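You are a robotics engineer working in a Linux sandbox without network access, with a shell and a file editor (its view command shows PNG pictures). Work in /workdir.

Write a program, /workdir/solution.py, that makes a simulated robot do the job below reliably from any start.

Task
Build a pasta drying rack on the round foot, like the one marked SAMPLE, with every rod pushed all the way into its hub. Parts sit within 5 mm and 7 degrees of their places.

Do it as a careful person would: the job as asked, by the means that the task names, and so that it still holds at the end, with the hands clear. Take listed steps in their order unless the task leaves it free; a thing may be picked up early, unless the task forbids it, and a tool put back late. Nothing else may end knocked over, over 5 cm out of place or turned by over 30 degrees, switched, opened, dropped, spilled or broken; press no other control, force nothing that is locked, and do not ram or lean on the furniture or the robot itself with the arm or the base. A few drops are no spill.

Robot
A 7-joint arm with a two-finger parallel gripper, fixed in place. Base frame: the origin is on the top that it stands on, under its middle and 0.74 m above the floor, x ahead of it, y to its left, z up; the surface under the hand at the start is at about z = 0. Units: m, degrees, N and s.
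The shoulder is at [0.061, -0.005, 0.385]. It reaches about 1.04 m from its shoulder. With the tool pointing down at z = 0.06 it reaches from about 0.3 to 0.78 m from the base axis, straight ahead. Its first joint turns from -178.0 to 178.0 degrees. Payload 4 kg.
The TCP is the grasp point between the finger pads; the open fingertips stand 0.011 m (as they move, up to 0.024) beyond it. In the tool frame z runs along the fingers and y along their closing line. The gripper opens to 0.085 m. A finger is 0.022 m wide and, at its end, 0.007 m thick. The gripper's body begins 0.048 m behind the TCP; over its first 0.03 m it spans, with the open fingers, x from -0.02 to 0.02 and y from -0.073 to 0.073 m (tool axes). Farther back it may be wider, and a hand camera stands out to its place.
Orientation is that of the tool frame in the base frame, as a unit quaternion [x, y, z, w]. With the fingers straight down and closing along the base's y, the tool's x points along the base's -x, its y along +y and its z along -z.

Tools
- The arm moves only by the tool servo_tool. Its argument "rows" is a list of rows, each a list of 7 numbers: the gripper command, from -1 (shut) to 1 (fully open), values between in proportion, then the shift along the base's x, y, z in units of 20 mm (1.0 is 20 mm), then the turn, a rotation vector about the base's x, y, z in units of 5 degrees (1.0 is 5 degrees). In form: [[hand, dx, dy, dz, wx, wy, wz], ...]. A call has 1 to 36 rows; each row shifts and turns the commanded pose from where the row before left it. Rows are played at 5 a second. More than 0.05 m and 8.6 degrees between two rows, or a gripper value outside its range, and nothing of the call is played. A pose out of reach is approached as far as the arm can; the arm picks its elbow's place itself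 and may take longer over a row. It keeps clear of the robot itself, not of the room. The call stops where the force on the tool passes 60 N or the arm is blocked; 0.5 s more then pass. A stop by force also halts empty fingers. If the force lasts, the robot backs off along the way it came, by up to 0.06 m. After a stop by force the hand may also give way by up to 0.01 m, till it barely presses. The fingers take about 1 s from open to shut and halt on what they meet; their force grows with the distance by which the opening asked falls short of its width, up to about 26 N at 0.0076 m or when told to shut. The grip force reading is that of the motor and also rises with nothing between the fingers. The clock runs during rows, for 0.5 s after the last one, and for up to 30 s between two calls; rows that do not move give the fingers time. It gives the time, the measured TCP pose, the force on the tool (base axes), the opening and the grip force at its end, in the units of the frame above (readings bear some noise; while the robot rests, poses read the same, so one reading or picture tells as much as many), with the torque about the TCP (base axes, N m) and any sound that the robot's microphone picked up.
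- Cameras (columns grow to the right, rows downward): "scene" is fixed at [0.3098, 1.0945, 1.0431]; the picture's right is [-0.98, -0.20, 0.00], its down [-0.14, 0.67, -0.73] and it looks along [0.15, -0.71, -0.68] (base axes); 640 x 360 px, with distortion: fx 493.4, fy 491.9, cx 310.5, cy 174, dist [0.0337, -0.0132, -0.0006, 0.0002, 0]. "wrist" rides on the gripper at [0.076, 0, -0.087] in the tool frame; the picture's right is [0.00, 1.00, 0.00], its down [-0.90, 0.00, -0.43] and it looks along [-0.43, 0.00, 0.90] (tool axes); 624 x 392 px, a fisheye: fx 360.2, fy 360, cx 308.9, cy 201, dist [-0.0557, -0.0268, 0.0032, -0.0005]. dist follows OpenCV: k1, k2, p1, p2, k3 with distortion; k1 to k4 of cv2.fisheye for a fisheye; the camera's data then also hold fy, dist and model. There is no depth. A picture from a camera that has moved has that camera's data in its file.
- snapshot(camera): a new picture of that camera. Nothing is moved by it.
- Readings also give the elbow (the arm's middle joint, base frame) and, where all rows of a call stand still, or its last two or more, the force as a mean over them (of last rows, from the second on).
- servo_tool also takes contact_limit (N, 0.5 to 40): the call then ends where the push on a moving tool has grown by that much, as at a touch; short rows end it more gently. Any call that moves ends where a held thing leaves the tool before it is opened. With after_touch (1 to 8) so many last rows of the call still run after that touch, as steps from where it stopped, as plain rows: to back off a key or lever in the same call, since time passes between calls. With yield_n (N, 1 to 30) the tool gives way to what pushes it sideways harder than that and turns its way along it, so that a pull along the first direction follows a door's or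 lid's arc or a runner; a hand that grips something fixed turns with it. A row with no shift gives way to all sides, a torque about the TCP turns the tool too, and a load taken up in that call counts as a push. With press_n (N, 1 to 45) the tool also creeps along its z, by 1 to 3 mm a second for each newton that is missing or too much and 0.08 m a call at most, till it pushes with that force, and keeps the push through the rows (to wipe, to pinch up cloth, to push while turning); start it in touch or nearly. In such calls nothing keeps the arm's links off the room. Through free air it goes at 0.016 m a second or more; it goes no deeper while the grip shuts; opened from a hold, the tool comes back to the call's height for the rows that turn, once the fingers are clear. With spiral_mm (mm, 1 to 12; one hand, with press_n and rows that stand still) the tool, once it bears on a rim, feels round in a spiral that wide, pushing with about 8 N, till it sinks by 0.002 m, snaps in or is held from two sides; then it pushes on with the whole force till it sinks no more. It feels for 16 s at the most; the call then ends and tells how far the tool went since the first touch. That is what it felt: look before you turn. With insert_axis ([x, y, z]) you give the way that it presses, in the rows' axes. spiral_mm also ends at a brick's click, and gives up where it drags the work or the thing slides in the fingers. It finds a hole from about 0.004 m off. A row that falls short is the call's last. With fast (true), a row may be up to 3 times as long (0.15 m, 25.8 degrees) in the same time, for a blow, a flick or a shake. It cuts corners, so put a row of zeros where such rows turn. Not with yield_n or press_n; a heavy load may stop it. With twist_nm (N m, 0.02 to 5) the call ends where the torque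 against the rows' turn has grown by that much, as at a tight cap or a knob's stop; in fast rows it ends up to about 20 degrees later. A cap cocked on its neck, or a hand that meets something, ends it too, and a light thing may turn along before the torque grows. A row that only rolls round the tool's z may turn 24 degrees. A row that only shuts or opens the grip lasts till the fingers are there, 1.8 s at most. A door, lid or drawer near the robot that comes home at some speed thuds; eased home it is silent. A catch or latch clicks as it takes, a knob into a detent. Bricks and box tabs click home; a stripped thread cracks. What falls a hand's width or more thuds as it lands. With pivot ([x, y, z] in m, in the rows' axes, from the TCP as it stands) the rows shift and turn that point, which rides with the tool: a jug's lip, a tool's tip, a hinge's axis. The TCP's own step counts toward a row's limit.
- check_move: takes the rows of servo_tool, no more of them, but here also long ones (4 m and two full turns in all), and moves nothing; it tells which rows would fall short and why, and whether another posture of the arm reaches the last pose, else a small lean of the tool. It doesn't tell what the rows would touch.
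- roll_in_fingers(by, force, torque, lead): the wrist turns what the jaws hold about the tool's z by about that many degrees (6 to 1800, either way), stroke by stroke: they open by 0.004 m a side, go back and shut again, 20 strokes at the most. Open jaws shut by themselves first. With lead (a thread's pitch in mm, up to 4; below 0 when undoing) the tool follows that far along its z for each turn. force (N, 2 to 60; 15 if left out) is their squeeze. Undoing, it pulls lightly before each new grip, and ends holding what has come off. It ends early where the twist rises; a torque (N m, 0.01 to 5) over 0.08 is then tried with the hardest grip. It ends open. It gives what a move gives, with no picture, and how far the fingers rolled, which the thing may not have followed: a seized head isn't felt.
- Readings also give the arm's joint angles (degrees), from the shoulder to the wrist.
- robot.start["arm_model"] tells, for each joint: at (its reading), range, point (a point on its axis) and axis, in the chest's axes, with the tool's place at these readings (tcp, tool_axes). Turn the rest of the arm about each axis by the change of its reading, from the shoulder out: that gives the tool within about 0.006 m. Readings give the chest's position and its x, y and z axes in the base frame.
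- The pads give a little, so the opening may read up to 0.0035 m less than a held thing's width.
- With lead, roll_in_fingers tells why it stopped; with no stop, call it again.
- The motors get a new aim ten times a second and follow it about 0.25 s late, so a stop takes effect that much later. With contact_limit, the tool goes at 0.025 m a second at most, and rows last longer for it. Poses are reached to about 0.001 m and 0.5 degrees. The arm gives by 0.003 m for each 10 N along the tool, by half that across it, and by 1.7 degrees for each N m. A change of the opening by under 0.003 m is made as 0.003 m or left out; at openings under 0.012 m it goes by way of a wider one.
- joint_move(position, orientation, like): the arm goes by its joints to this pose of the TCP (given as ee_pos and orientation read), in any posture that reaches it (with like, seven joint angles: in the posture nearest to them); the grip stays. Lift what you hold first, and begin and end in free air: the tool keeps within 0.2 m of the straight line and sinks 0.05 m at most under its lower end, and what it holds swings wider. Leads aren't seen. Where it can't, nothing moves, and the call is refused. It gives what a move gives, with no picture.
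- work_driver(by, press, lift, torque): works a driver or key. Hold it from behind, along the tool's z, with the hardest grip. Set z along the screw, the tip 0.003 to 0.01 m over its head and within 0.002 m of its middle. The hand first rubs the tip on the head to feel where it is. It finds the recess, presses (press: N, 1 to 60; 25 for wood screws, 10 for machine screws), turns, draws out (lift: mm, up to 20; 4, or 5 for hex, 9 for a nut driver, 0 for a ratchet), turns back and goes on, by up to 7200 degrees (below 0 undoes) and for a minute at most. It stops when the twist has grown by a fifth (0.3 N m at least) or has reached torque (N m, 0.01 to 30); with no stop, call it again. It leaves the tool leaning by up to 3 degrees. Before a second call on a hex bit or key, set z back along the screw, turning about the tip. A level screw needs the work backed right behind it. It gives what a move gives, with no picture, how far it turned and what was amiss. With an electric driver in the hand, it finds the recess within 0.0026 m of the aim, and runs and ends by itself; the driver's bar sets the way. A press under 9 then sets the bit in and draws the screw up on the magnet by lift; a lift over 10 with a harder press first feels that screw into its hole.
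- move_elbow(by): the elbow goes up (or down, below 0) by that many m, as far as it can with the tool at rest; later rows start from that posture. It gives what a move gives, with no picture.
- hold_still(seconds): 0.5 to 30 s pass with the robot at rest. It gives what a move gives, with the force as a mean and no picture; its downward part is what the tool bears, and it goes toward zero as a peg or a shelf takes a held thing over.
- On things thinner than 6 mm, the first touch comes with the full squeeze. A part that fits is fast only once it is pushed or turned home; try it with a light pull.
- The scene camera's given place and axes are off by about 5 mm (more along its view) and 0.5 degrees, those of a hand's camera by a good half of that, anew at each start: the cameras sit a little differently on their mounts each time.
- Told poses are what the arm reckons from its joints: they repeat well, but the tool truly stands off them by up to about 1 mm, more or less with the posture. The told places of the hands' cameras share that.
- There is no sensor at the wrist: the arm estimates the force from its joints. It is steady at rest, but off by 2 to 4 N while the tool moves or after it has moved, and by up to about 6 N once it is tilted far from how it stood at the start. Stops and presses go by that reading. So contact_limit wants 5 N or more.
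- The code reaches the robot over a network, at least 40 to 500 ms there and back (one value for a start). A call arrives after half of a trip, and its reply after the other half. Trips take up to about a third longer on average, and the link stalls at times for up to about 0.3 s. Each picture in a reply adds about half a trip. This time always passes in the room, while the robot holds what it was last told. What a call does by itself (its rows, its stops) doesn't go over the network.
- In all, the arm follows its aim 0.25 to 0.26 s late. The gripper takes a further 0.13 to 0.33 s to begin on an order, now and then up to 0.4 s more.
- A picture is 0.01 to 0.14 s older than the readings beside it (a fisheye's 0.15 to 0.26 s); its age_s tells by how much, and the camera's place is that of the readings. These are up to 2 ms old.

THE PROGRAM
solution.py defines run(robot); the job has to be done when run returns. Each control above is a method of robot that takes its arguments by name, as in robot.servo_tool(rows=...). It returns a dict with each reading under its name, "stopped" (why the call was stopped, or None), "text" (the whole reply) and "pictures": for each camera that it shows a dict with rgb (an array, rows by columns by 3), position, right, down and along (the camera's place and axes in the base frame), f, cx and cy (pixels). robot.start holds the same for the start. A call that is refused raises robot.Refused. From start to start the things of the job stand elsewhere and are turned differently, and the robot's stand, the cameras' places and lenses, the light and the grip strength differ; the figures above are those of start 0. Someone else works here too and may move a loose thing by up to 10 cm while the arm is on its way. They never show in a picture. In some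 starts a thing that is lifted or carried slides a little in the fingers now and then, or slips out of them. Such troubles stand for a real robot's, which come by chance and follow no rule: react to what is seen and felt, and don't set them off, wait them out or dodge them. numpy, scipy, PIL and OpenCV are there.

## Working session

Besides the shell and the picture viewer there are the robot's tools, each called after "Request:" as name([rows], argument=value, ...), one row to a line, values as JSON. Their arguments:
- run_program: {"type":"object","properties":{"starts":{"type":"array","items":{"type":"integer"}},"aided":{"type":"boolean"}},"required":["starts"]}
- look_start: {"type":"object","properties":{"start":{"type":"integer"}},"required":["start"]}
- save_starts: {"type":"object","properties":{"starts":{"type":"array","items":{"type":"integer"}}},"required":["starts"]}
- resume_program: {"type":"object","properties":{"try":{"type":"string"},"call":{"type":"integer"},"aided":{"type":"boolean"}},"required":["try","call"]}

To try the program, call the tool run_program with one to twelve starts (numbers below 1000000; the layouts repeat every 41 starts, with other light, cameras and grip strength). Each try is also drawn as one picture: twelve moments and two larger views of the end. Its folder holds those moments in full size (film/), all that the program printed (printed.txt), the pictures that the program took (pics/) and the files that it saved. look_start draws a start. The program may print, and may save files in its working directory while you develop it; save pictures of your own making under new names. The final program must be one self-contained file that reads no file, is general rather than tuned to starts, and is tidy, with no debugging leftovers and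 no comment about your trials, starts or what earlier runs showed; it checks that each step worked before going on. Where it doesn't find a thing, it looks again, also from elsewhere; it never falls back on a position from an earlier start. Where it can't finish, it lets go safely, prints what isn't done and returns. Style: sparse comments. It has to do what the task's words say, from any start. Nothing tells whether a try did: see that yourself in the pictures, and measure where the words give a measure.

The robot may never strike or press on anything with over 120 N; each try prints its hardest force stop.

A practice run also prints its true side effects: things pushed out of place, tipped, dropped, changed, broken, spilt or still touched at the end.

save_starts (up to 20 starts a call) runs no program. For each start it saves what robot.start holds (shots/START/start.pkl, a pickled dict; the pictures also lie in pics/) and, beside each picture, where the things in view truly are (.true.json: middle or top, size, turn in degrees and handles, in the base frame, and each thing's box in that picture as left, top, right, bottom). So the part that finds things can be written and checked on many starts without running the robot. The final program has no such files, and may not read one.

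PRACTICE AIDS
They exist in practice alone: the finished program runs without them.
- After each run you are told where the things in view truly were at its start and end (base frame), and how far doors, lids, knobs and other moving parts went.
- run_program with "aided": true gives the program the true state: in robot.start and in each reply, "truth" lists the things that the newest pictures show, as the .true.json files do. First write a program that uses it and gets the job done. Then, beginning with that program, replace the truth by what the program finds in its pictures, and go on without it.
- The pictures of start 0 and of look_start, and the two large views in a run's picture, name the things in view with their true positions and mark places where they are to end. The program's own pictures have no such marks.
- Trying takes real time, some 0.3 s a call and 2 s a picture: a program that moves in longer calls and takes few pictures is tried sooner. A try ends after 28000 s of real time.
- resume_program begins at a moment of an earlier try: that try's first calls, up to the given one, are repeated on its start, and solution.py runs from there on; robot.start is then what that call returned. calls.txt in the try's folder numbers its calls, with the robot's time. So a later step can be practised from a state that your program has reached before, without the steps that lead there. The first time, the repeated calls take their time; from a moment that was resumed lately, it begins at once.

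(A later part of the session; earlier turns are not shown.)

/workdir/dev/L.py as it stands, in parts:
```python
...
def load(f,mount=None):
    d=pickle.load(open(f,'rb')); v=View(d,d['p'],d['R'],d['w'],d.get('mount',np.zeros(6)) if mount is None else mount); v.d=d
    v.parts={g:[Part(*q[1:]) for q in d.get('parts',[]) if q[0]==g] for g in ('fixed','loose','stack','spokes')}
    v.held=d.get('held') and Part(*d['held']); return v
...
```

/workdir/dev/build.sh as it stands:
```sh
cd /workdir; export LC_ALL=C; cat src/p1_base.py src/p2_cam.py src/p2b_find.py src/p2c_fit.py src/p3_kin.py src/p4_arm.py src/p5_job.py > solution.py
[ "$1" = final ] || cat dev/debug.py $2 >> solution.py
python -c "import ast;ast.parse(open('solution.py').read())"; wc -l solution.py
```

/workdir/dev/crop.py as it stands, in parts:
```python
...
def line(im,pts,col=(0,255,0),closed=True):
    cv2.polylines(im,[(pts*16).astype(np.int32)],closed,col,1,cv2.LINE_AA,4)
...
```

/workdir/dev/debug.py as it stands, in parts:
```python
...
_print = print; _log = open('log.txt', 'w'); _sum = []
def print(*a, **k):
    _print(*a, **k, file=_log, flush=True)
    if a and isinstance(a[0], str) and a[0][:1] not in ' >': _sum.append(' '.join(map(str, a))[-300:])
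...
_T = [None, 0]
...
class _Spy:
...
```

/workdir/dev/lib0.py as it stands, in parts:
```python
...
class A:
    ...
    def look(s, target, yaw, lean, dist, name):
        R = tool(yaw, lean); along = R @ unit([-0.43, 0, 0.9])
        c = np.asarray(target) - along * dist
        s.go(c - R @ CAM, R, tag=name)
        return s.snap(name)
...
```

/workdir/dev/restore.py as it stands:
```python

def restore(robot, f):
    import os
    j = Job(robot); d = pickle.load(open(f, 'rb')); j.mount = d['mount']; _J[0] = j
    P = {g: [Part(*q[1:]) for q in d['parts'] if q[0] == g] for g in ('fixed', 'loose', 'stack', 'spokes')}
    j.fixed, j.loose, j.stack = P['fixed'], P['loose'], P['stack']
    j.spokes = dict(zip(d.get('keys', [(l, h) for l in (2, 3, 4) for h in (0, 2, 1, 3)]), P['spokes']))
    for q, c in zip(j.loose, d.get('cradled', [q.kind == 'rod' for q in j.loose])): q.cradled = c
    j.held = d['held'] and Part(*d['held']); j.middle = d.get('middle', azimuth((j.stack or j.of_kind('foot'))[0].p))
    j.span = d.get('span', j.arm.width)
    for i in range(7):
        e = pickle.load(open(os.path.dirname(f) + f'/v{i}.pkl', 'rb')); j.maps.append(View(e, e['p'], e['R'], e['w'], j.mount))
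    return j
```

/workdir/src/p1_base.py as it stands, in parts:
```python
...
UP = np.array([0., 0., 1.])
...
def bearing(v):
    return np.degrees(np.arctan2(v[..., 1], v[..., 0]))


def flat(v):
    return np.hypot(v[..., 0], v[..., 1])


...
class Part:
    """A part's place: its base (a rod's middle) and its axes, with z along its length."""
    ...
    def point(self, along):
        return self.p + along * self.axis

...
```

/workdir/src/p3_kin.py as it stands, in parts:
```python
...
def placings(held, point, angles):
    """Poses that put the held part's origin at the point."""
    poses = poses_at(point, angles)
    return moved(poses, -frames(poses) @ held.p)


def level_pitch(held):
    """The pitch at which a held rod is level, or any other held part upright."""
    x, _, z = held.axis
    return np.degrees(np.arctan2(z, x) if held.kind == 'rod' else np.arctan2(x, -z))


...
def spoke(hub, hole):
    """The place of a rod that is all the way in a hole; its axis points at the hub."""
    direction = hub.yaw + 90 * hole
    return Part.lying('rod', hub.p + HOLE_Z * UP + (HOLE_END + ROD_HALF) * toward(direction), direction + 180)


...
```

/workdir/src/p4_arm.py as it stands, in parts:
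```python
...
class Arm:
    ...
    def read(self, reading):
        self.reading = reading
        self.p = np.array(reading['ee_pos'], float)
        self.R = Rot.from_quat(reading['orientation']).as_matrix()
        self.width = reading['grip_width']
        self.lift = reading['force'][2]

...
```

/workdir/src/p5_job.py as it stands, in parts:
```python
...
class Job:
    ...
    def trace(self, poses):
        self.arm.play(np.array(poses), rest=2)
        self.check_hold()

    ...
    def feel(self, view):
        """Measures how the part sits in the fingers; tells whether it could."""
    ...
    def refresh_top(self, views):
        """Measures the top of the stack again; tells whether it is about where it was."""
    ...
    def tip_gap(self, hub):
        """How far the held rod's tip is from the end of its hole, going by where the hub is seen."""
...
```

View /workdir/pics/a.png

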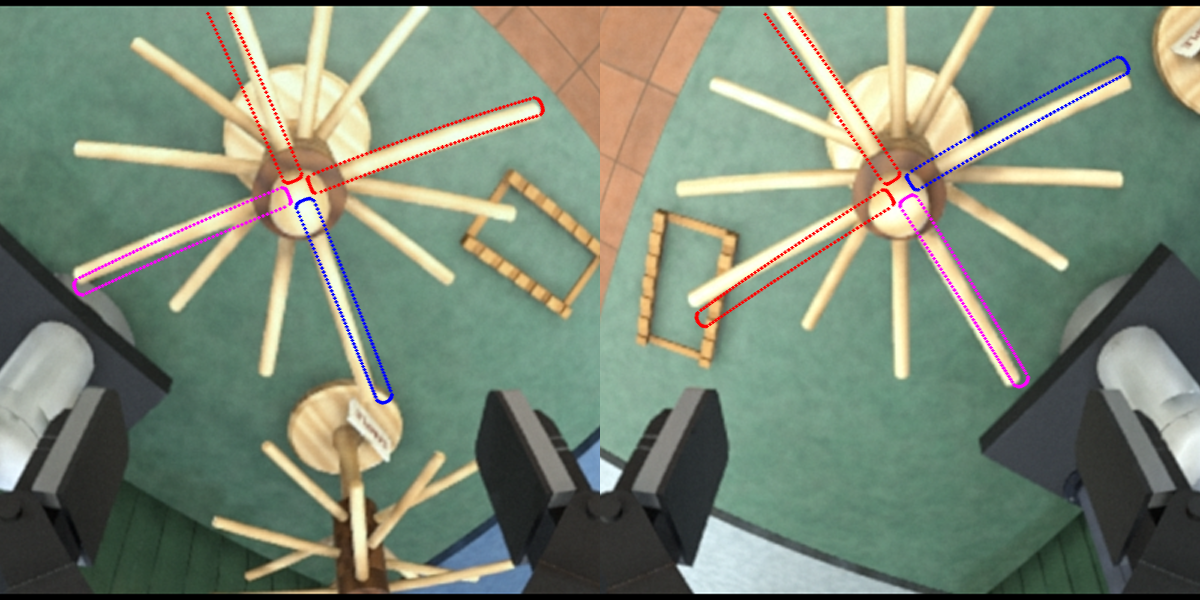

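```bash
cd /workdir && F='s/np.float64//; s/array//; s/stopped in row [0-9]+: //'; sed -n '/add_rod 2 2 t=329/,/Setback/p' runs/024_start18/log.txt | sed -E "$F" | cut -c1-190; tail -22 runs/024_start18/log.txt | cut -c1-150; python - <<'EOF'
import pickle,glob
for n in range(50,64):
    d=pickle.load(open(f'/workdir/runs/024_start18/v{n}.pkl','rb'))
    print(n,d['call'],[(t['name'][-3:],t['centre'],t['yaw'],t['tilt']) for t in d['truth'] if t['centre'][2]>0.15])
EOF
```

```text
> add_rod 2 2 t=329
      m [v55] q1.00 rod[668.9  13.    6. ]y-44.1 d[-1.1 -2.  -0. ] tilt 0.3
    play True None miss [ 0.2  0.5 -0.5] pose [-44.1   0.    0. ] F [-0.3, 0.4, 0.5] 
  pick rod[668.9  13.    6. ]y-44.1 f -> None w=0.0116 pose=[  0.683  -0.001   0.026 -44.117   0.      0.   ] q=[6.1, 67.9, 13.5, 64.6, -16.4, 49.1, -34.4] rod[-20.    0.   19.3]y-0.3 ax[ 1.
      m [v56] q0.98 rod[669.1  12.9  81.2]y-44.5 d[-0.   0.1 -0.1] tilt 0.5
      m [v56] q0.98 rod[669.1  12.9  81.3]y-44.5 d[-0.   0.1 -0. ] tilt 0.4
  feel v56 -> True rod[-20.1  -0.1  19.3]y0.1 ax[1.    0.002 0.003] lp=0.2
      m [v57] q0.98 rod[228.  383.5 261.2]y-48.2 d[0.  0.1 0.1] tilt 1.5
  feel v57 -> True rod[-20.1  -0.2  19.3]y0.3 ax[ 1.     0.005 -0.024] lp=-1.4
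      m [v57] q0.80 hub[272.5 334.3 174.5]y-47.7 d[ 0.3 -0.3 -0. ] tilt 0.0
      m [v58] q1.00 hub[272.1 334.7 174.5]y-47.7 d[-0.4  0.4 -0. ] tilt 0.0
  tip_gap hub[272.5 334.3 174.5]y-47.7 -> 0.0127 
      m [v59] q0.90 hub[278.5 327.4 174.5]y-47.7 d[ 6. -7.  0.] tilt 0.0
  tip_gap hub[272.5 334.3 174.5]y-47.7 -> 0.0080 
      m [v60] q0.83 hub[278.3 326.4 174.5]y-47.7 d[ 5.8 -7.9  0. ] tilt 0.0
  tip_gap hub[272.5 334.3 174.5]y-47.7 -> 0.0067 
      m [v61] q0.93 hub[279.3 325.8 174.5]y-47.7 d[ 6.9 -8.6 -0. ] tilt 0.0
  tip_gap hub[272.5 334.3 174.5]y-47.7 -> 0.0063 
Setback: a rod did not go all the way in.
      m [v76] q0.93 hub[280.8 323.5 174.5]y-47.7 d[ 6.9 -9.   0. ] tilt 0.0
  tip_gap hub[273.9 332.5 174.5]y-47.7 -> 0.0065 
Setback: a rod did not go all the way in.
> recover t=478
^^^^^^^^^
  File "solution.py", line 1217, in parking
    spots = self.free_spots(part, margin)
  File "solution.py", line 1209, in free_spots
    on_table = (share_of(self.maps, 'table', ring) > 0.3) | (flat(ring - part.p) < size + 0.05)
                ~~~~~~~~^^^^^^^^^^^^^^^^^^^^^^^^^^
  File "solution.py", line 280, in share_of
    values, seen = np.array([view.read(getattr(view, name), points) for view in views]).swapaxes(0, 1)
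                             ~~~~~~~~~^^^^^^^^^^^^^^^^^^^^^^^^^^^^^
  File "solution.py", line 206, in read
    return sample(image, uv), self.sees(points, uv)
           ~~~~~~^^^^^^^^^^^
  File "solution.py", line 140, in sample
    out = cv2.remap(image, maps, None, cv2.INTER_LINEAR, borderMode=cv2.BORDER_REPLICATE)
cv2.error: OpenCV(4.12.0) /io/opencv/modules/imgproc/src/imgwarp.cpp:1703: error: (-215:Assertion failed) !_map1.empty() in function 'remap'


END 477.5 pics 78
50 148 [('hub', [0.278, 0.328, 0.206], -137.0, 2), ('rod', [0.211, 0.401, 0.2], 43.0, 94), ('rod', [0.337, 0.262, 0.198], -138.0, 95)]
51 150 [('hub', [0.272, 0.335, 0.205], -137.0, 0), ('rod', [0.177, 0.439, 0.2], 44.0, 94), ('rod', [0.331, 0.269, 0.2], -138.0, 93)]
52 152 [('hub', [0.272, 0.335, 0.205], -137.0, 0), ('rod', [0.331, 0.269, 0.2], -138.0, 93)]
53 159 [('hub', [0.272, 0.335, 0.205], -137.0, 0), ('rod', [0.331, 0.269, 0.2], -138.0, 93)]
54 161 [('hub', [0.272, 0.335, 0.205], -137.0, 0), ('rod', [0.331, 0.269, 0.2], -138.0, 93)]
55 163 [('hub', [0.272, 0.335, 0.205], -137.0, 0), ('rod', [0.331, 0.269, 0.2], -138.0, 93)]
56 169 [('hub', [0.272, 0.335, 0.205], -137.0, 0), ('rod', [0.331, 0.269, 0.2], -138.0, 93)]
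57 171 [('hub', [0.272, 0.335, 0.205], -137.0, 0), ('rod', [0.227, 0.384, 0.261], 43.0, 91), ('rod', [0.331, 0.269, 0.2], -138.0, 93)]
58 175 [('hub', [0.272, 0.335, 0.205], -137.0, 0), ('rod', [0.204, 0.409, 0.203], 42.0, 90), ('rod', [0.33, 0.269, 0.2], -138.0, 93)]
59 177 [('hub', [0.278, 0.328, 0.205], -137.0, 3), ('rod', [0.213, 0.398, 0.204], 43.0, 91), ('rod', [0.337, 0.262, 0.196], -137.0, 96)]
60 179 [('hub', [0.278, 0.327, 0.205], -137.0, 2), ('rod', [0.214, 0.397, 0.203], 43.0, 92), ('rod', [0.337, 0.261, 0.197], -137.0, 95)]
61 181 [('hub', [0.279, 0.326, 0.206], -137.0, 2), ('rod', [0.216, 0.396, 0.202], 44.0, 92), ('rod', [0.338, 0.26, 0.198], -138.0, 95)]
62 183 [('hub', [0.273, 0.333, 0.205], -137.0, 0), ('rod', [0.182, 0.432, 0.202], 44.0, 92), ('rod', [0.332, 0.266, 0.2], -138.0, 93)]
63 185 [('hub', [0.273, 0.333, 0.205], -137.0, 0), ('rod', [0.332, 0.266, 0.2], -138.0, 93)]
```

```bash
cd /workdir && sed -n '170,173p' runs/024_start18/calls.txt; cat > dev/x.py <<'EOF'
exec(open('/workdir/dev/restore.py').read())
def run(robot):
  try:
    j = restore(_Spy(robot), '/workdir/runs/024_start18/v57.pkl'); a = j.arm; hub = j.stack[-1]; roll = round(a.pose[5])
    def pose_at(out, up=0., side=0., pitch=0., yaw=0.):
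        rod = spoke(hub, 2)
        return placings(Part('rod', j.held.point(0.08)), rod.point(0.08 - out / 1e3) + up / 1e3 * UP + side / 1e3 * rod.R[:, 0], [[bearing(rod.axis) + yaw, level_pitch(j.held) + pitch, roll]])[0]
    v = j.look(); j.feel(v); j.refresh_top([v]); print('roll', roll, level_pitch(j.held))
    j.line(pose_at(34, 48)); j.line(pose_at(28, -3), 0.015, rest=2)
    j.trace([pose_at(o, u) for o, u in [(24, -3), (20, -3), (17, -3), (15, -3)] + [(15, u) for u in np.arange(-2.5, 3.1, .5)] + [(14, 1.5), (13, 0)]])
    print('in', j.tip_gap(hub))
    for u, s, p, y in [(0,0,0,0),(-1,0,0,0),(1,0,0,0),(2,0,0,0),(0,1,0,0),(0,-1,0,0),(0,2,0,0),(0,-2,0,0),(0,0,2,0),(0,0,-2,0),(0,0,0,2),(0,0,0,-2),(1,0,-2,0),(-1,0,2,0),(0,0,0,0)]:
        j.line(pose_at(12, u, s, p, y), 0.002, rest=1); j.line(pose_at(4, u, s, p, y), 0.0015, rest=2)
        g = j.tip_gap(hub); T = [(t['centre'], t['yaw'], t['tilt']) for t in _T[0] if t['centre'][2] > 0.15][:2]
        print(f'u{u} s{s} p{p} y{y}', round(g * 1e3, 1), T)
        j.line(pose_at(13, u, s, p, y), 0.002); j.line(pose_at(13), 0.002)
  except Exception: print(traceback.format_exc()[-900:])
  _print('\n'.join(_sum))
EOF
bash dev/build.sh dbg dev/x.py
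```

```text
170 353.2 s servo_tool
171 353.5 s snapshot
172 355.1 s servo_tool
173 357.1 s servo_tool
1720 solution.py
```

Request:
resume_program(try="024_start18", call=171, aided=true)

```text
start 18: the program ran to its end; ended at 472 s after 80 calls; force stops 0; side effects: dryer rod4 is still touched; picture: runs/025_start18/film.png
truly, at the start (base frame, m): round rack foot middle [0.327, 0.385, 0.02], turned 42.0 degrees; rack post middle [0.468, 0.208, 0.083], turned 134.0 degrees; rack hub middle [0.059, 0.417, 0.031], turned -108.0 degrees; drying rod middle [0.63, 0.269, 0.018], turned 139.0 degrees; drying rod middle [0.607, 0.289, 0.018], turned 139.0 degrees; drying rod middle [0.583, 0.31, 0.018], turned 139.0 degrees; drying rod middle [0.559, 0.331, 0.018], turned 139.0 degrees; rack hub middle [0.301, 0.195, 0.031], turned -115.0 degrees; drying rod middle [0.535, 0.352, 0.018], turned 139.0 degrees; drying rod middle [0.511, 0.373, 0.018], turned 139.0 degrees; drying rod middle [0.169, 0.597, 0.018], turned 152.0 degrees; drying rod middle [0.141, 0.612, 0.018], turned 152.0 degrees; rack hub middle [0.337, 0.581, 0.031], turned -177.0 degrees; drying rod middle [0.113, 0.627, 0.018], turned 152.0 degrees; drying rod middle [0.084, 0.642, 0.018], turned 152.0 degrees; drying rod middle [0.056, 0.657, 0.018], turned 152.0 degrees
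truly, at the end (base frame, m): round rack foot middle [0.272, 0.334, 0.02], turned 43.0 degrees; rack post middle [0.272, 0.334, 0.107], turned 43.0 degrees; rack hub middle [0.059, 0.417, 0.031], turned -108.0 degrees; drying rod middle [0.631, 0.268, 0.018], turned 139.0 degrees; drying rod middle [0.608, 0.288, 0.018], turned 139.0 degrees; drying rod middle [0.584, 0.309, 0.018], turned 139.0 degrees; drying rod middle [0.56, 0.33, 0.018], turned 139.0 degrees; rack hub middle [0.273, 0.334, 0.205], turned -137.0 degrees; drying rod middle [0.204, 0.409, 0.203], turned 43.0 degrees; drying rod middle [0.332, 0.267, 0.197], turned -138.0 degrees; drying rod middle [0.169, 0.597, 0.018], turned 152.0 degrees; drying rod middle [0.141, 0.612, 0.018], turned 152.0 degrees; rack hub middle [0.337, 0.581, 0.031], turned -177.0 degrees; drying rod middle [0.113, 0.627, 0.018], turned 152.0 degrees; drying rod middle [0.084, 0.642, 0.018], turned 152.0 degrees; drying rod middle [0.056, 0.657, 0.018], turned 152.0 degrees
roll 0 -1.796842916836722
in 0.012832917076547344
u0 s0 p0 y0 13.5 [([0.278, 0.329, 0.205], -137.0, 3), ([0.21, 0.403, 0.205], 42.0, 90)]
u-1 s0 p0 y0 13.2 [([0.278, 0.329, 0.205], -138.0, 2), ([0.21, 0.404, 0.203], 43.0, 91)]
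u1 s0 p0 y0 3.6 [([0.273, 0.334, 0.205], -137.0, 2), ([0.211, 0.402, 0.203], 43.0, 91)]
u2 s0 p0 y0 9.7 [([0.276, 0.33, 0.206], -138.0, 4), ([0.21, 0.402, 0.204], 43.0, 91)]
u0 s1 p0 y0 4.2 [([0.273, 0.334, 0.205], -138.0, 2), ([0.212, 0.403, 0.202], 43.0, 91)]
u0 s-1 p0 y0 3.8 [([0.272, 0.334, 0.205], -137.0, 2), ([0.21, 0.401, 0.203], 43.0, 91)]
u0 s2 p0 y0 6.9 [([0.275, 0.334, 0.205], -138.0, 2), ([0.212, 0.404, 0.203], 43.0, 91)]
u0 s-2 p0 y0 4.9 [([0.272, 0.333, 0.205], -137.0, 2), ([0.209, 0.401, 0.203], 43.0, 91)]
u0 s0 p2 y0 8.9 [([0.275, 0.331, 0.205], -138.0, 2), ([0.21, 0.403, 0.2], 45.0, 93)]
u0 s0 p-2 y0 4.5 [([0.272, 0.334, 0.205], -138.0, 1), ([0.21, 0.402, 0.205], 42.0, 89)]
u0 s0 p0 y2 5.1 [([0.273, 0.334, 0.205], -138.0, 2), ([0.209, 0.401, 0.203], 45.0, 91)]
u0 s0 p0 y-2 4.5 [([0.273, 0.334, 0.205], -138.0, 2), ([0.213, 0.404, 0.203], 41.0, 91)]
u1 s0 p-2 y0 5.1 [([0.273, 0.334, 0.206], -137.0, 3), ([0.21, 0.403, 0.206], 42.0, 89)]
u-1 s0 p2 y0 6.5 [([0.274, 0.333, 0.205], -137.0, 1), ([0.21, 0.403, 0.199], 44.0, 93)]
u0 s0 p0 y0 5.1 [([0.273, 0.334, 0.205], -138.0, 2), ([0.21, 0.403, 0.203], 43.0, 91)]
```

```bash
cd /workdir && python - <<'EOF'
s=open('dev/x.py').read()
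a,b=s.index("    for u, s, p, y in"),s.index("  except")
s=s[:a]+'''    for rock in (1, 0):
      for dip in (0, 1.5, 3):
        out = []
        for u in (-1.5, -0.5, 0.5, 1.5):
            outs = np.r_[np.linspace(13, -2, 13)[1:], np.full(4, -2)]
            j.line(pose_at(13, u, 0, -dip), 0.002)
            j.trace([pose_at(o, u + rock * np.sin(np.pi / 4 * (k + 1)), 0, -dip) for k, o in enumerate(outs)])
            g = j.tip_gap(hub); T = [t for t in _T[0] if t['centre'][2] > 0.15][:2]
            out.append(f'u{u}: {g * 1e3:.1f}/{(flat(np.subtract(T[0]["centre"], T[1]["centre"])) - .088) * 1e3:.1f} t{T[0]["tilt"]},{T[1]["tilt"]}')
            j.line(pose_at(13, u, 0, -dip), 0.002); j.line(pose_at(13, -1.5), 0.002); j.line(pose_at(13), 0.002)
        v = j.look(); j.feel(v); j.refresh_top([v]); print(f'rock {rock} dip {dip}', *out, round(level_pitch(j.held), 1))
'''+s[b:]
s=s.replace("j.held.point(0.08)), rod.point(0.08 -","j.held.point(0.07)), rod.point(0.07 -")
open('dev/x.py','w').write(s)
EOF
bash dev/build.sh dbg dev/x.py
```

```text
1726 solution.py
```

Request:
resume_program(try="024_start18", call=171, aided=true)

```text
start 18: the program ran to its end; ended at 627 s after 155 calls; force stops 0; side effects: dryer rod4 is still touched; picture: runs/026_start18/film.png
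truly, at the start (base frame, m): round rack foot middle [0.327, 0.385, 0.02], turned 42.0 degrees; rack post middle [0.468, 0.208, 0.083], turned 134.0 degrees; rack hub middle [0.059, 0.417, 0.031], turned -108.0 degrees; drying rod middle [0.63, 0.269, 0.018], turned 139.0 degrees; drying rod middle [0.607, 0.289, 0.018], turned 139.0 degrees; drying rod middle [0.583, 0.31, 0.018], turned 139.0 degrees; drying rod middle [0.559, 0.331, 0.018], turned 139.0 degrees; rack hub middle [0.301, 0.195, 0.031], turned -115.0 degrees; drying rod middle [0.535, 0.352, 0.018], turned 139.0 degrees; drying rod middle [0.511, 0.373, 0.018], turned 139.0 degrees; drying rod middle [0.169, 0.597, 0.018], turned 152.0 degrees; drying rod middle [0.141, 0.612, 0.018], turned 152.0 degrees; rack hub middle [0.337, 0.581, 0.031], turned -177.0 degrees; drying rod middle [0.113, 0.627, 0.018], turned 152.0 degrees; drying rod middle [0.084, 0.642, 0.018], turned 152.0 degrees; drying rod middle [0.056, 0.657, 0.018], turned 152.0 degrees
truly, at the end (base frame, m): round rack foot middle [0.288, 0.317, 0.02], turned 43.0 degrees; rack post middle [0.287, 0.317, 0.107], turned 43.0 degrees; rack hub middle [0.059, 0.417, 0.031], turned -108.0 degrees; drying rod middle [0.631, 0.268, 0.018], turned 139.0 degrees; drying rod middle [0.608, 0.288, 0.018], turned 139.0 degrees; drying rod middle [0.584, 0.309, 0.018], turned 139.0 degrees; drying rod middle [0.56, 0.33, 0.018], turned 139.0 degrees; rack hub middle [0.287, 0.317, 0.205], turned -137.0 degrees; drying rod middle [0.209, 0.401, 0.202], turned 43.0 degrees; drying rod middle [0.346, 0.25, 0.199], turned -138.0 degrees; drying rod middle [0.169, 0.597, 0.018], turned 152.0 degrees; drying rod middle [0.141, 0.612, 0.018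], turned 152.0 degrees; rack hub middle [0.337, 0.581, 0.031], turned -177.0 degrees; drying rod middle [0.113, 0.627, 0.018], turned 152.0 degrees; drying rod middle [0.084, 0.642, 0.018], turned 152.0 degrees; drying rod middle [0.056, 0.657, 0.018], turned 152.0 degrees
roll 0 -1.6971485588661837
in 0.012897993297092101
rock 1 dip 0 u-1.5: 8.5/8.3 t3,92 u-0.5: 0.2/0.5 t1,91 u0.5: 3.2/3.3 t2,91 u1.5: 8.9/8.3 t4,91 -3.0
rock 1 dip 1.5 u-1.5: 12.1/4.0 t3,90 u-0.5: 8.6/0.5 t2,91 u0.5: 8.8/-0.2 t2,90 u1.5: inf/6.1 t4,91 -3.8
rock 1 dip 3 u-1.5: inf/2.6 t3,89 u-0.5: inf/0.5 t2,89 u0.5: inf/0.5 t2,89 u1.5: inf/-0.3 t3,89 -3.6
rock 0 dip 0 u-1.5: 5.2/0.5 t0,93 u-0.5: inf/5.4 t1,93 u0.5: inf/10.4 t2,93 u1.5: inf/13.2 t5,93 -3.9
rock 0 dip 1.5 u-1.5: 4.6/4.0 t0,91 u-0.5: inf/5.4 t2,91 u0.5: 5.0/6.1 t2,91 u1.5: inf/8.9 t4,91 -5.6
rock 0 dip 3 u-1.5: inf/19.6 t3,88 u-0.5: inf/19.6 t2,88 u0.5: inf/20.3 t2,88 u1.5: inf/12.5 t0,88 -7.6
```

```bash
cd /workdir && ls src dev && wc -l src/* && cat dev/build.sh && cat src/p1_base.py src/p2_cam.py
```

```text
dev:
L.py
build.sh
c2.py
c3.py
c4.py
collect.py
crop.py
debug.py
e1.py
e10.py
e11.py
e2.py
e3.py
e4.py
e5.py
e6.py
e7.py
e8.py
e9.py
ed.py
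geo.py
judge.py
lay.py
lib0.py
m.py
mounts.pkl
restore.py
sv.py
t1.py
t10.py
t11.py
t2.py
t20.py
t21.py
t3.py
t4.py
t5.py
t6.py
t7.py
t8.py
t9.py
x.py

src:
p1_base.py
p2_cam.py
p2b_find.py
p2c_fit.py
p3_kin.py
p4_arm.py
p5_job.py
  128 src/p1_base.py
   78 src/p2_cam.py
  143 src/p2b_find.py
  203 src/p2c_fit.py
  281 src/p3_kin.py
   68 src/p4_arm.py
  729 src/p5_job.py
 1630 total
cd /workdir; export LC_ALL=C; cat src/p1_base.py src/p2_cam.py src/p2b_find.py src/p2c_fit.py src/p3_kin.py src/p4_arm.py src/p5_job.py > solution.py
[ "$1" = final ] || cat dev/debug.py $2 >> solution.py
python -c "import ast;ast.parse(open('solution.py').read())"; wc -l solution.py
"""Builds the pasta drying rack: post, three hubs with four rods each, and the knob.

A pose is (x, y, z, heading, pitch, roll). Heading is where the camera's side of the hand
faces, pitch tips the fingers that way, and roll leans the hand about the heading.
"""
import contextlib
import itertools

import cv2
import numpy as np
from scipy import ndimage
from scipy.spatial.transform import Rotation as Rot

UP = np.array([0., 0., 1.])
FLIP = np.diag([1., -1., -1.])

ORDER = ('foot', 'post', 'hub', 'hub', 'hub', 'knob')
PEG_HALF, PEG_H = 0.0075, 0.014
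RADIUS = {'foot': 0.082, 'post': 0.020, 'hub': 0.028, 'knob': 0.016, 'rod': 0.006}
HEIGHT = {'foot': 0.0245, 'post': 0.150, 'hub': 0.046, 'knob': 0.042}
MIDDLE = {'foot': 0.012, 'post': 0.080, 'hub': 0.023, 'knob': 0.020, 'rod': 0.}
RESTING_TILTS = {'foot': (0,), 'post': (0, 90), 'hub': (0, 90, 146, 180), 'knob': (0, 90, 119), 'rod': (90,)}
PEG_TURN = {'foot': 0., 'post': 0., 'hub': 30.}
PROFILE = {
    'foot': [(0, 0), (0.082, 0), (0.082, 0.018), (0.076, 0.0245), (0, 0.0245)],
    'post': [(0, 0), (0.02, 0), (0.02, 0.016), (0.0138, 0.034), (0.0138, 0.129), (0.02, 0.143), (0.02, 0.15), (0, 0.15)],
    'hub': [(0, 0), (0.0278, 0), (0.0278, 0.0458), (0, 0.0458)],
    'knob': [(0, 0), (0.016, 0), (0.016, 0.028), (0.011, 0.037), (0, 0.042)],
    'rod': [(0, -0.08), (0.0048, -0.08), (0.006, -0.0782), (0.006, 0.0782), (0.0048, 0.08), (0, 0.08)]}
SHAFT_R = 0.014
ROD_HALF, CRADLE_Z, SLOT_GAP = 0.080, 0.018, 0.032
HOLE_Z, HOLE_END, DROOP = 0.029, 0.008, 2.6


class Trouble(Exception):
    """A step could not be done."""


def unit(v):
    return v / np.linalg.norm(v, axis=-1, keepdims=True)


def dot(a, b):
    return np.sum(a * b, axis=-1)


def toward(degrees):
    a = np.radians(degrees)
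    return np.stack([np.cos(a), np.sin(a), 0 * a], -1)


def bearing(v):
    return np.degrees(np.arctan2(v[..., 1], v[..., 0]))


def flat(v):
    return np.hypot(v[..., 0], v[..., 1])


def wrap(a, period=360.):
    return (a + period / 2) % period - period / 2


def at(p, z):
    return np.array([p[0], p[1], z])


def spin(rotvec):
    return Rot.from_rotvec(rotvec, degrees=True).as_matrix()


def grid(*axes):
    return np.array(list(itertools.product(*axes)), float)


class Part:
    """A part's place: its base (a rod's middle) and its axes, with z along its length."""

    def __init__(self, kind, p, R=np.eye(3), cradled=False):
        self.kind, self.p, self.R, self.cradled = kind, p, R, cradled

    @classmethod
    def standing(cls, kind, p, yaw=0.):
        return cls(kind, p, spin(UP * yaw))

    @classmethod
    def lying(cls, kind, p, direction, tilt=90.):
        return cls(kind, p, spin(UP * (direction + 90.)) @ spin([tilt, 0, 0]))

    @classmethod
    def resting(cls, kind, spot, direction, tilt):
        """The part with its middle over the spot and its lowest point at the spot's height."""
        part = cls.lying(kind, spot, direction, tilt)
        r, z = np.array(PROFILE[kind] + ([(PEG_HALF, HEIGHT[kind] + PEG_H)] if kind in PEG_TURN else [])).T
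        part.p = spot + at(-MIDDLE[kind] * part.axis, (r * flat(part.axis) - z * part.axis[2]).max())
        return part

    @property
    def yaw(self):
        return bearing(self.R[:, 0])

    @property
    def axis(self):
        return self.R[:, 2]

    @property
    def upright(self):
        return self.kind != 'rod' and self.axis[2] > 0.993

    @property
    def middle(self):
        return self.point(MIDDLE[self.kind])

    def point(self, along):
        return self.p + along * self.axis

    def seen_from(self, p, R):
        return Part(self.kind, (self.p - p) @ R, R.T @ self.R)

    def carried_to(self, p, R):
        return Part(self.kind, p + R @ self.p, R @ self.R)

    def balls(self):
        if self.kind == 'foot':
            return np.c_[self.point(0.012) + 0.066 * toward(np.arange(0, 360, 20.)) @ self.R.T, np.full(18, 0.018)]
        along, r = {'rod': (np.linspace(-0.074, 0.074, 13), 0.008), 'post': (np.linspace(0.012, 0.148, 8), 0.023),
                    'hub': ([0.023], 0.036), 'knob': ([0.019], 0.024)}[self.kind]
        return np.array([[*self.point(z), r] for z in along])


# ---------------------------------------------------------------- pictures

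def tip_depth(opening):
    return np.interp(opening, [0.015, 0.026, 0.04, 0.056, 0.085], [0.0244, 0.0239, 0.0225, 0.0197, 0.011])


def sample(image, uv):
    flat_uv = uv.reshape(-1, 2).astype(np.float32)
    maps = np.pad(flat_uv, ((0, -len(flat_uv) % 512), (0, 0))).reshape(-1, 512, 2)
    out = cv2.remap(image, maps, None, cv2.INTER_LINEAR, borderMode=cv2.BORDER_REPLICATE)
    return out.reshape((-1,) + image.shape[2:])[:len(flat_uv)].reshape(uv.shape[:-1] + image.shape[2:])


def lens_frame(picture):
    return np.asarray(picture['position'], float), np.array([picture[k] for k in ('right', 'down', 'along')], float)


class View:
    """A picture of the wrist camera with the hand's pose at that moment."""

    def __init__(self, picture, p, R, opening, mount):
        self.lens, self.p, self.R, self.opening = picture, p, R, opening
        self.rgb = np.asarray(picture['rgb'], np.float32)
        self.smooth = cv2.GaussianBlur(self.rgb, (0, 0), 0.7)
        red, green, blue = np.log(self.smooth + 15).transpose(2, 0, 1)
        table = (2 * green - red - blue > 0.15) & (red < green + 0.02) & (self.smooth[..., 1] > 50)
        tint = red - green - (np.median((red - green)[table]) if table.mean() > 0.03 else -0.13)
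        glare = (self.smooth[..., 0] - max(np.percentile(self.smooth[..., 0], 99.8), 215) + 24) / 14
        self.wood = np.clip(np.maximum((tint - 0.09) / 0.07, glare), 0, 1)
        self.table = np.float32(table) * (1 - self.wood)
        self.walnut = self.wood * (self.smooth[..., 1] < 0.7 * np.median(self.smooth[..., 1][table | ~table.any()]))
        self.inland = cv2.distanceTransform(np.uint8(self.wood > 0.5), cv2.DIST_L2, 3)
        self.hidden = None
        self.remount(mount)

    def remount(self, mount):
        """Applies the camera's offset (m) and turn (degrees) from its told place."""
        eye, told = lens_frame(self.lens)
        self.eye = eye + mount[:3] @ told
        self.axes = spin(mount[3:]) @ told

    def pixels(self, points):
        q, c = (points - self.eye) @ self.axes.T, self.lens
        r = flat(q) + 1e-12
        t = np.minimum(np.arctan2(r, q[..., 2]), 1.3)
        s = t * np.polyval(np.r_[np.ravel(c['dist'])[3::-1], 1], t * t) / r
        return np.stack([c['f'] * q[..., 0] * s + c['cx'], c['fy'] * q[..., 1] * s + c['cy']], -1)

    def hide(self, bars):
        """Leaves out of the picture what these bars (end, end, radius) cover."""
        self.hidden = np.zeros(self.wood.shape, np.float32)
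        for bar in bars:
            points = np.linspace(bar[:3], bar[3:6], 40)
            for (u, v), distance in zip(self.pixels(points), np.linalg.norm(points - self.eye, axis=1)):
                cv2.circle(self.hidden, (int(u), int(v)), int(self.lens['f'] * (bar[6] + 0.003) / distance), 1., -1)

    def sees(self, points, uv):
        """Which points are in the picture and neither hidden nor behind the fingers."""
        size = np.array(self.rgb.shape[1::-1])
        seen = np.all((uv > 3) & (uv < size - 4), -1) & (flat(uv - size / 2) < 0.53 * size[0])
        if self.hidden is not None:
            seen &= sample(self.hidden, uv) < 0.5
        eye, ray = (self.eye - self.p) @ self.R, (points - self.eye) @ self.R
        half, tip = self.opening / 2, tip_depth(self.opening) + 0.002
        for x in (0.013, 0.004, -0.004, -0.013):
            t = (x - eye[0]) / np.minimum(ray[..., 0], -1e-6)
            y, z = np.abs(eye[1] + t * ray[..., 1]), eye[2] + t * ray[..., 2]
            outer = half + 0.011 + np.maximum(tip - 0.028 - z, 0) * 1.5
            inner = half - 0.002 - np.maximum(tip - 0.042 - z, 0) * 1.5
            seen &= ~((t < 1) & (z < tip) & (y > inner) & (y < outer))
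        return seen

    def read(self, image, points):
        """The image's values at the points, and which of them can be seen."""
        uv = self.pixels(points)
        return sample(image, uv), self.sees(points, uv)
```

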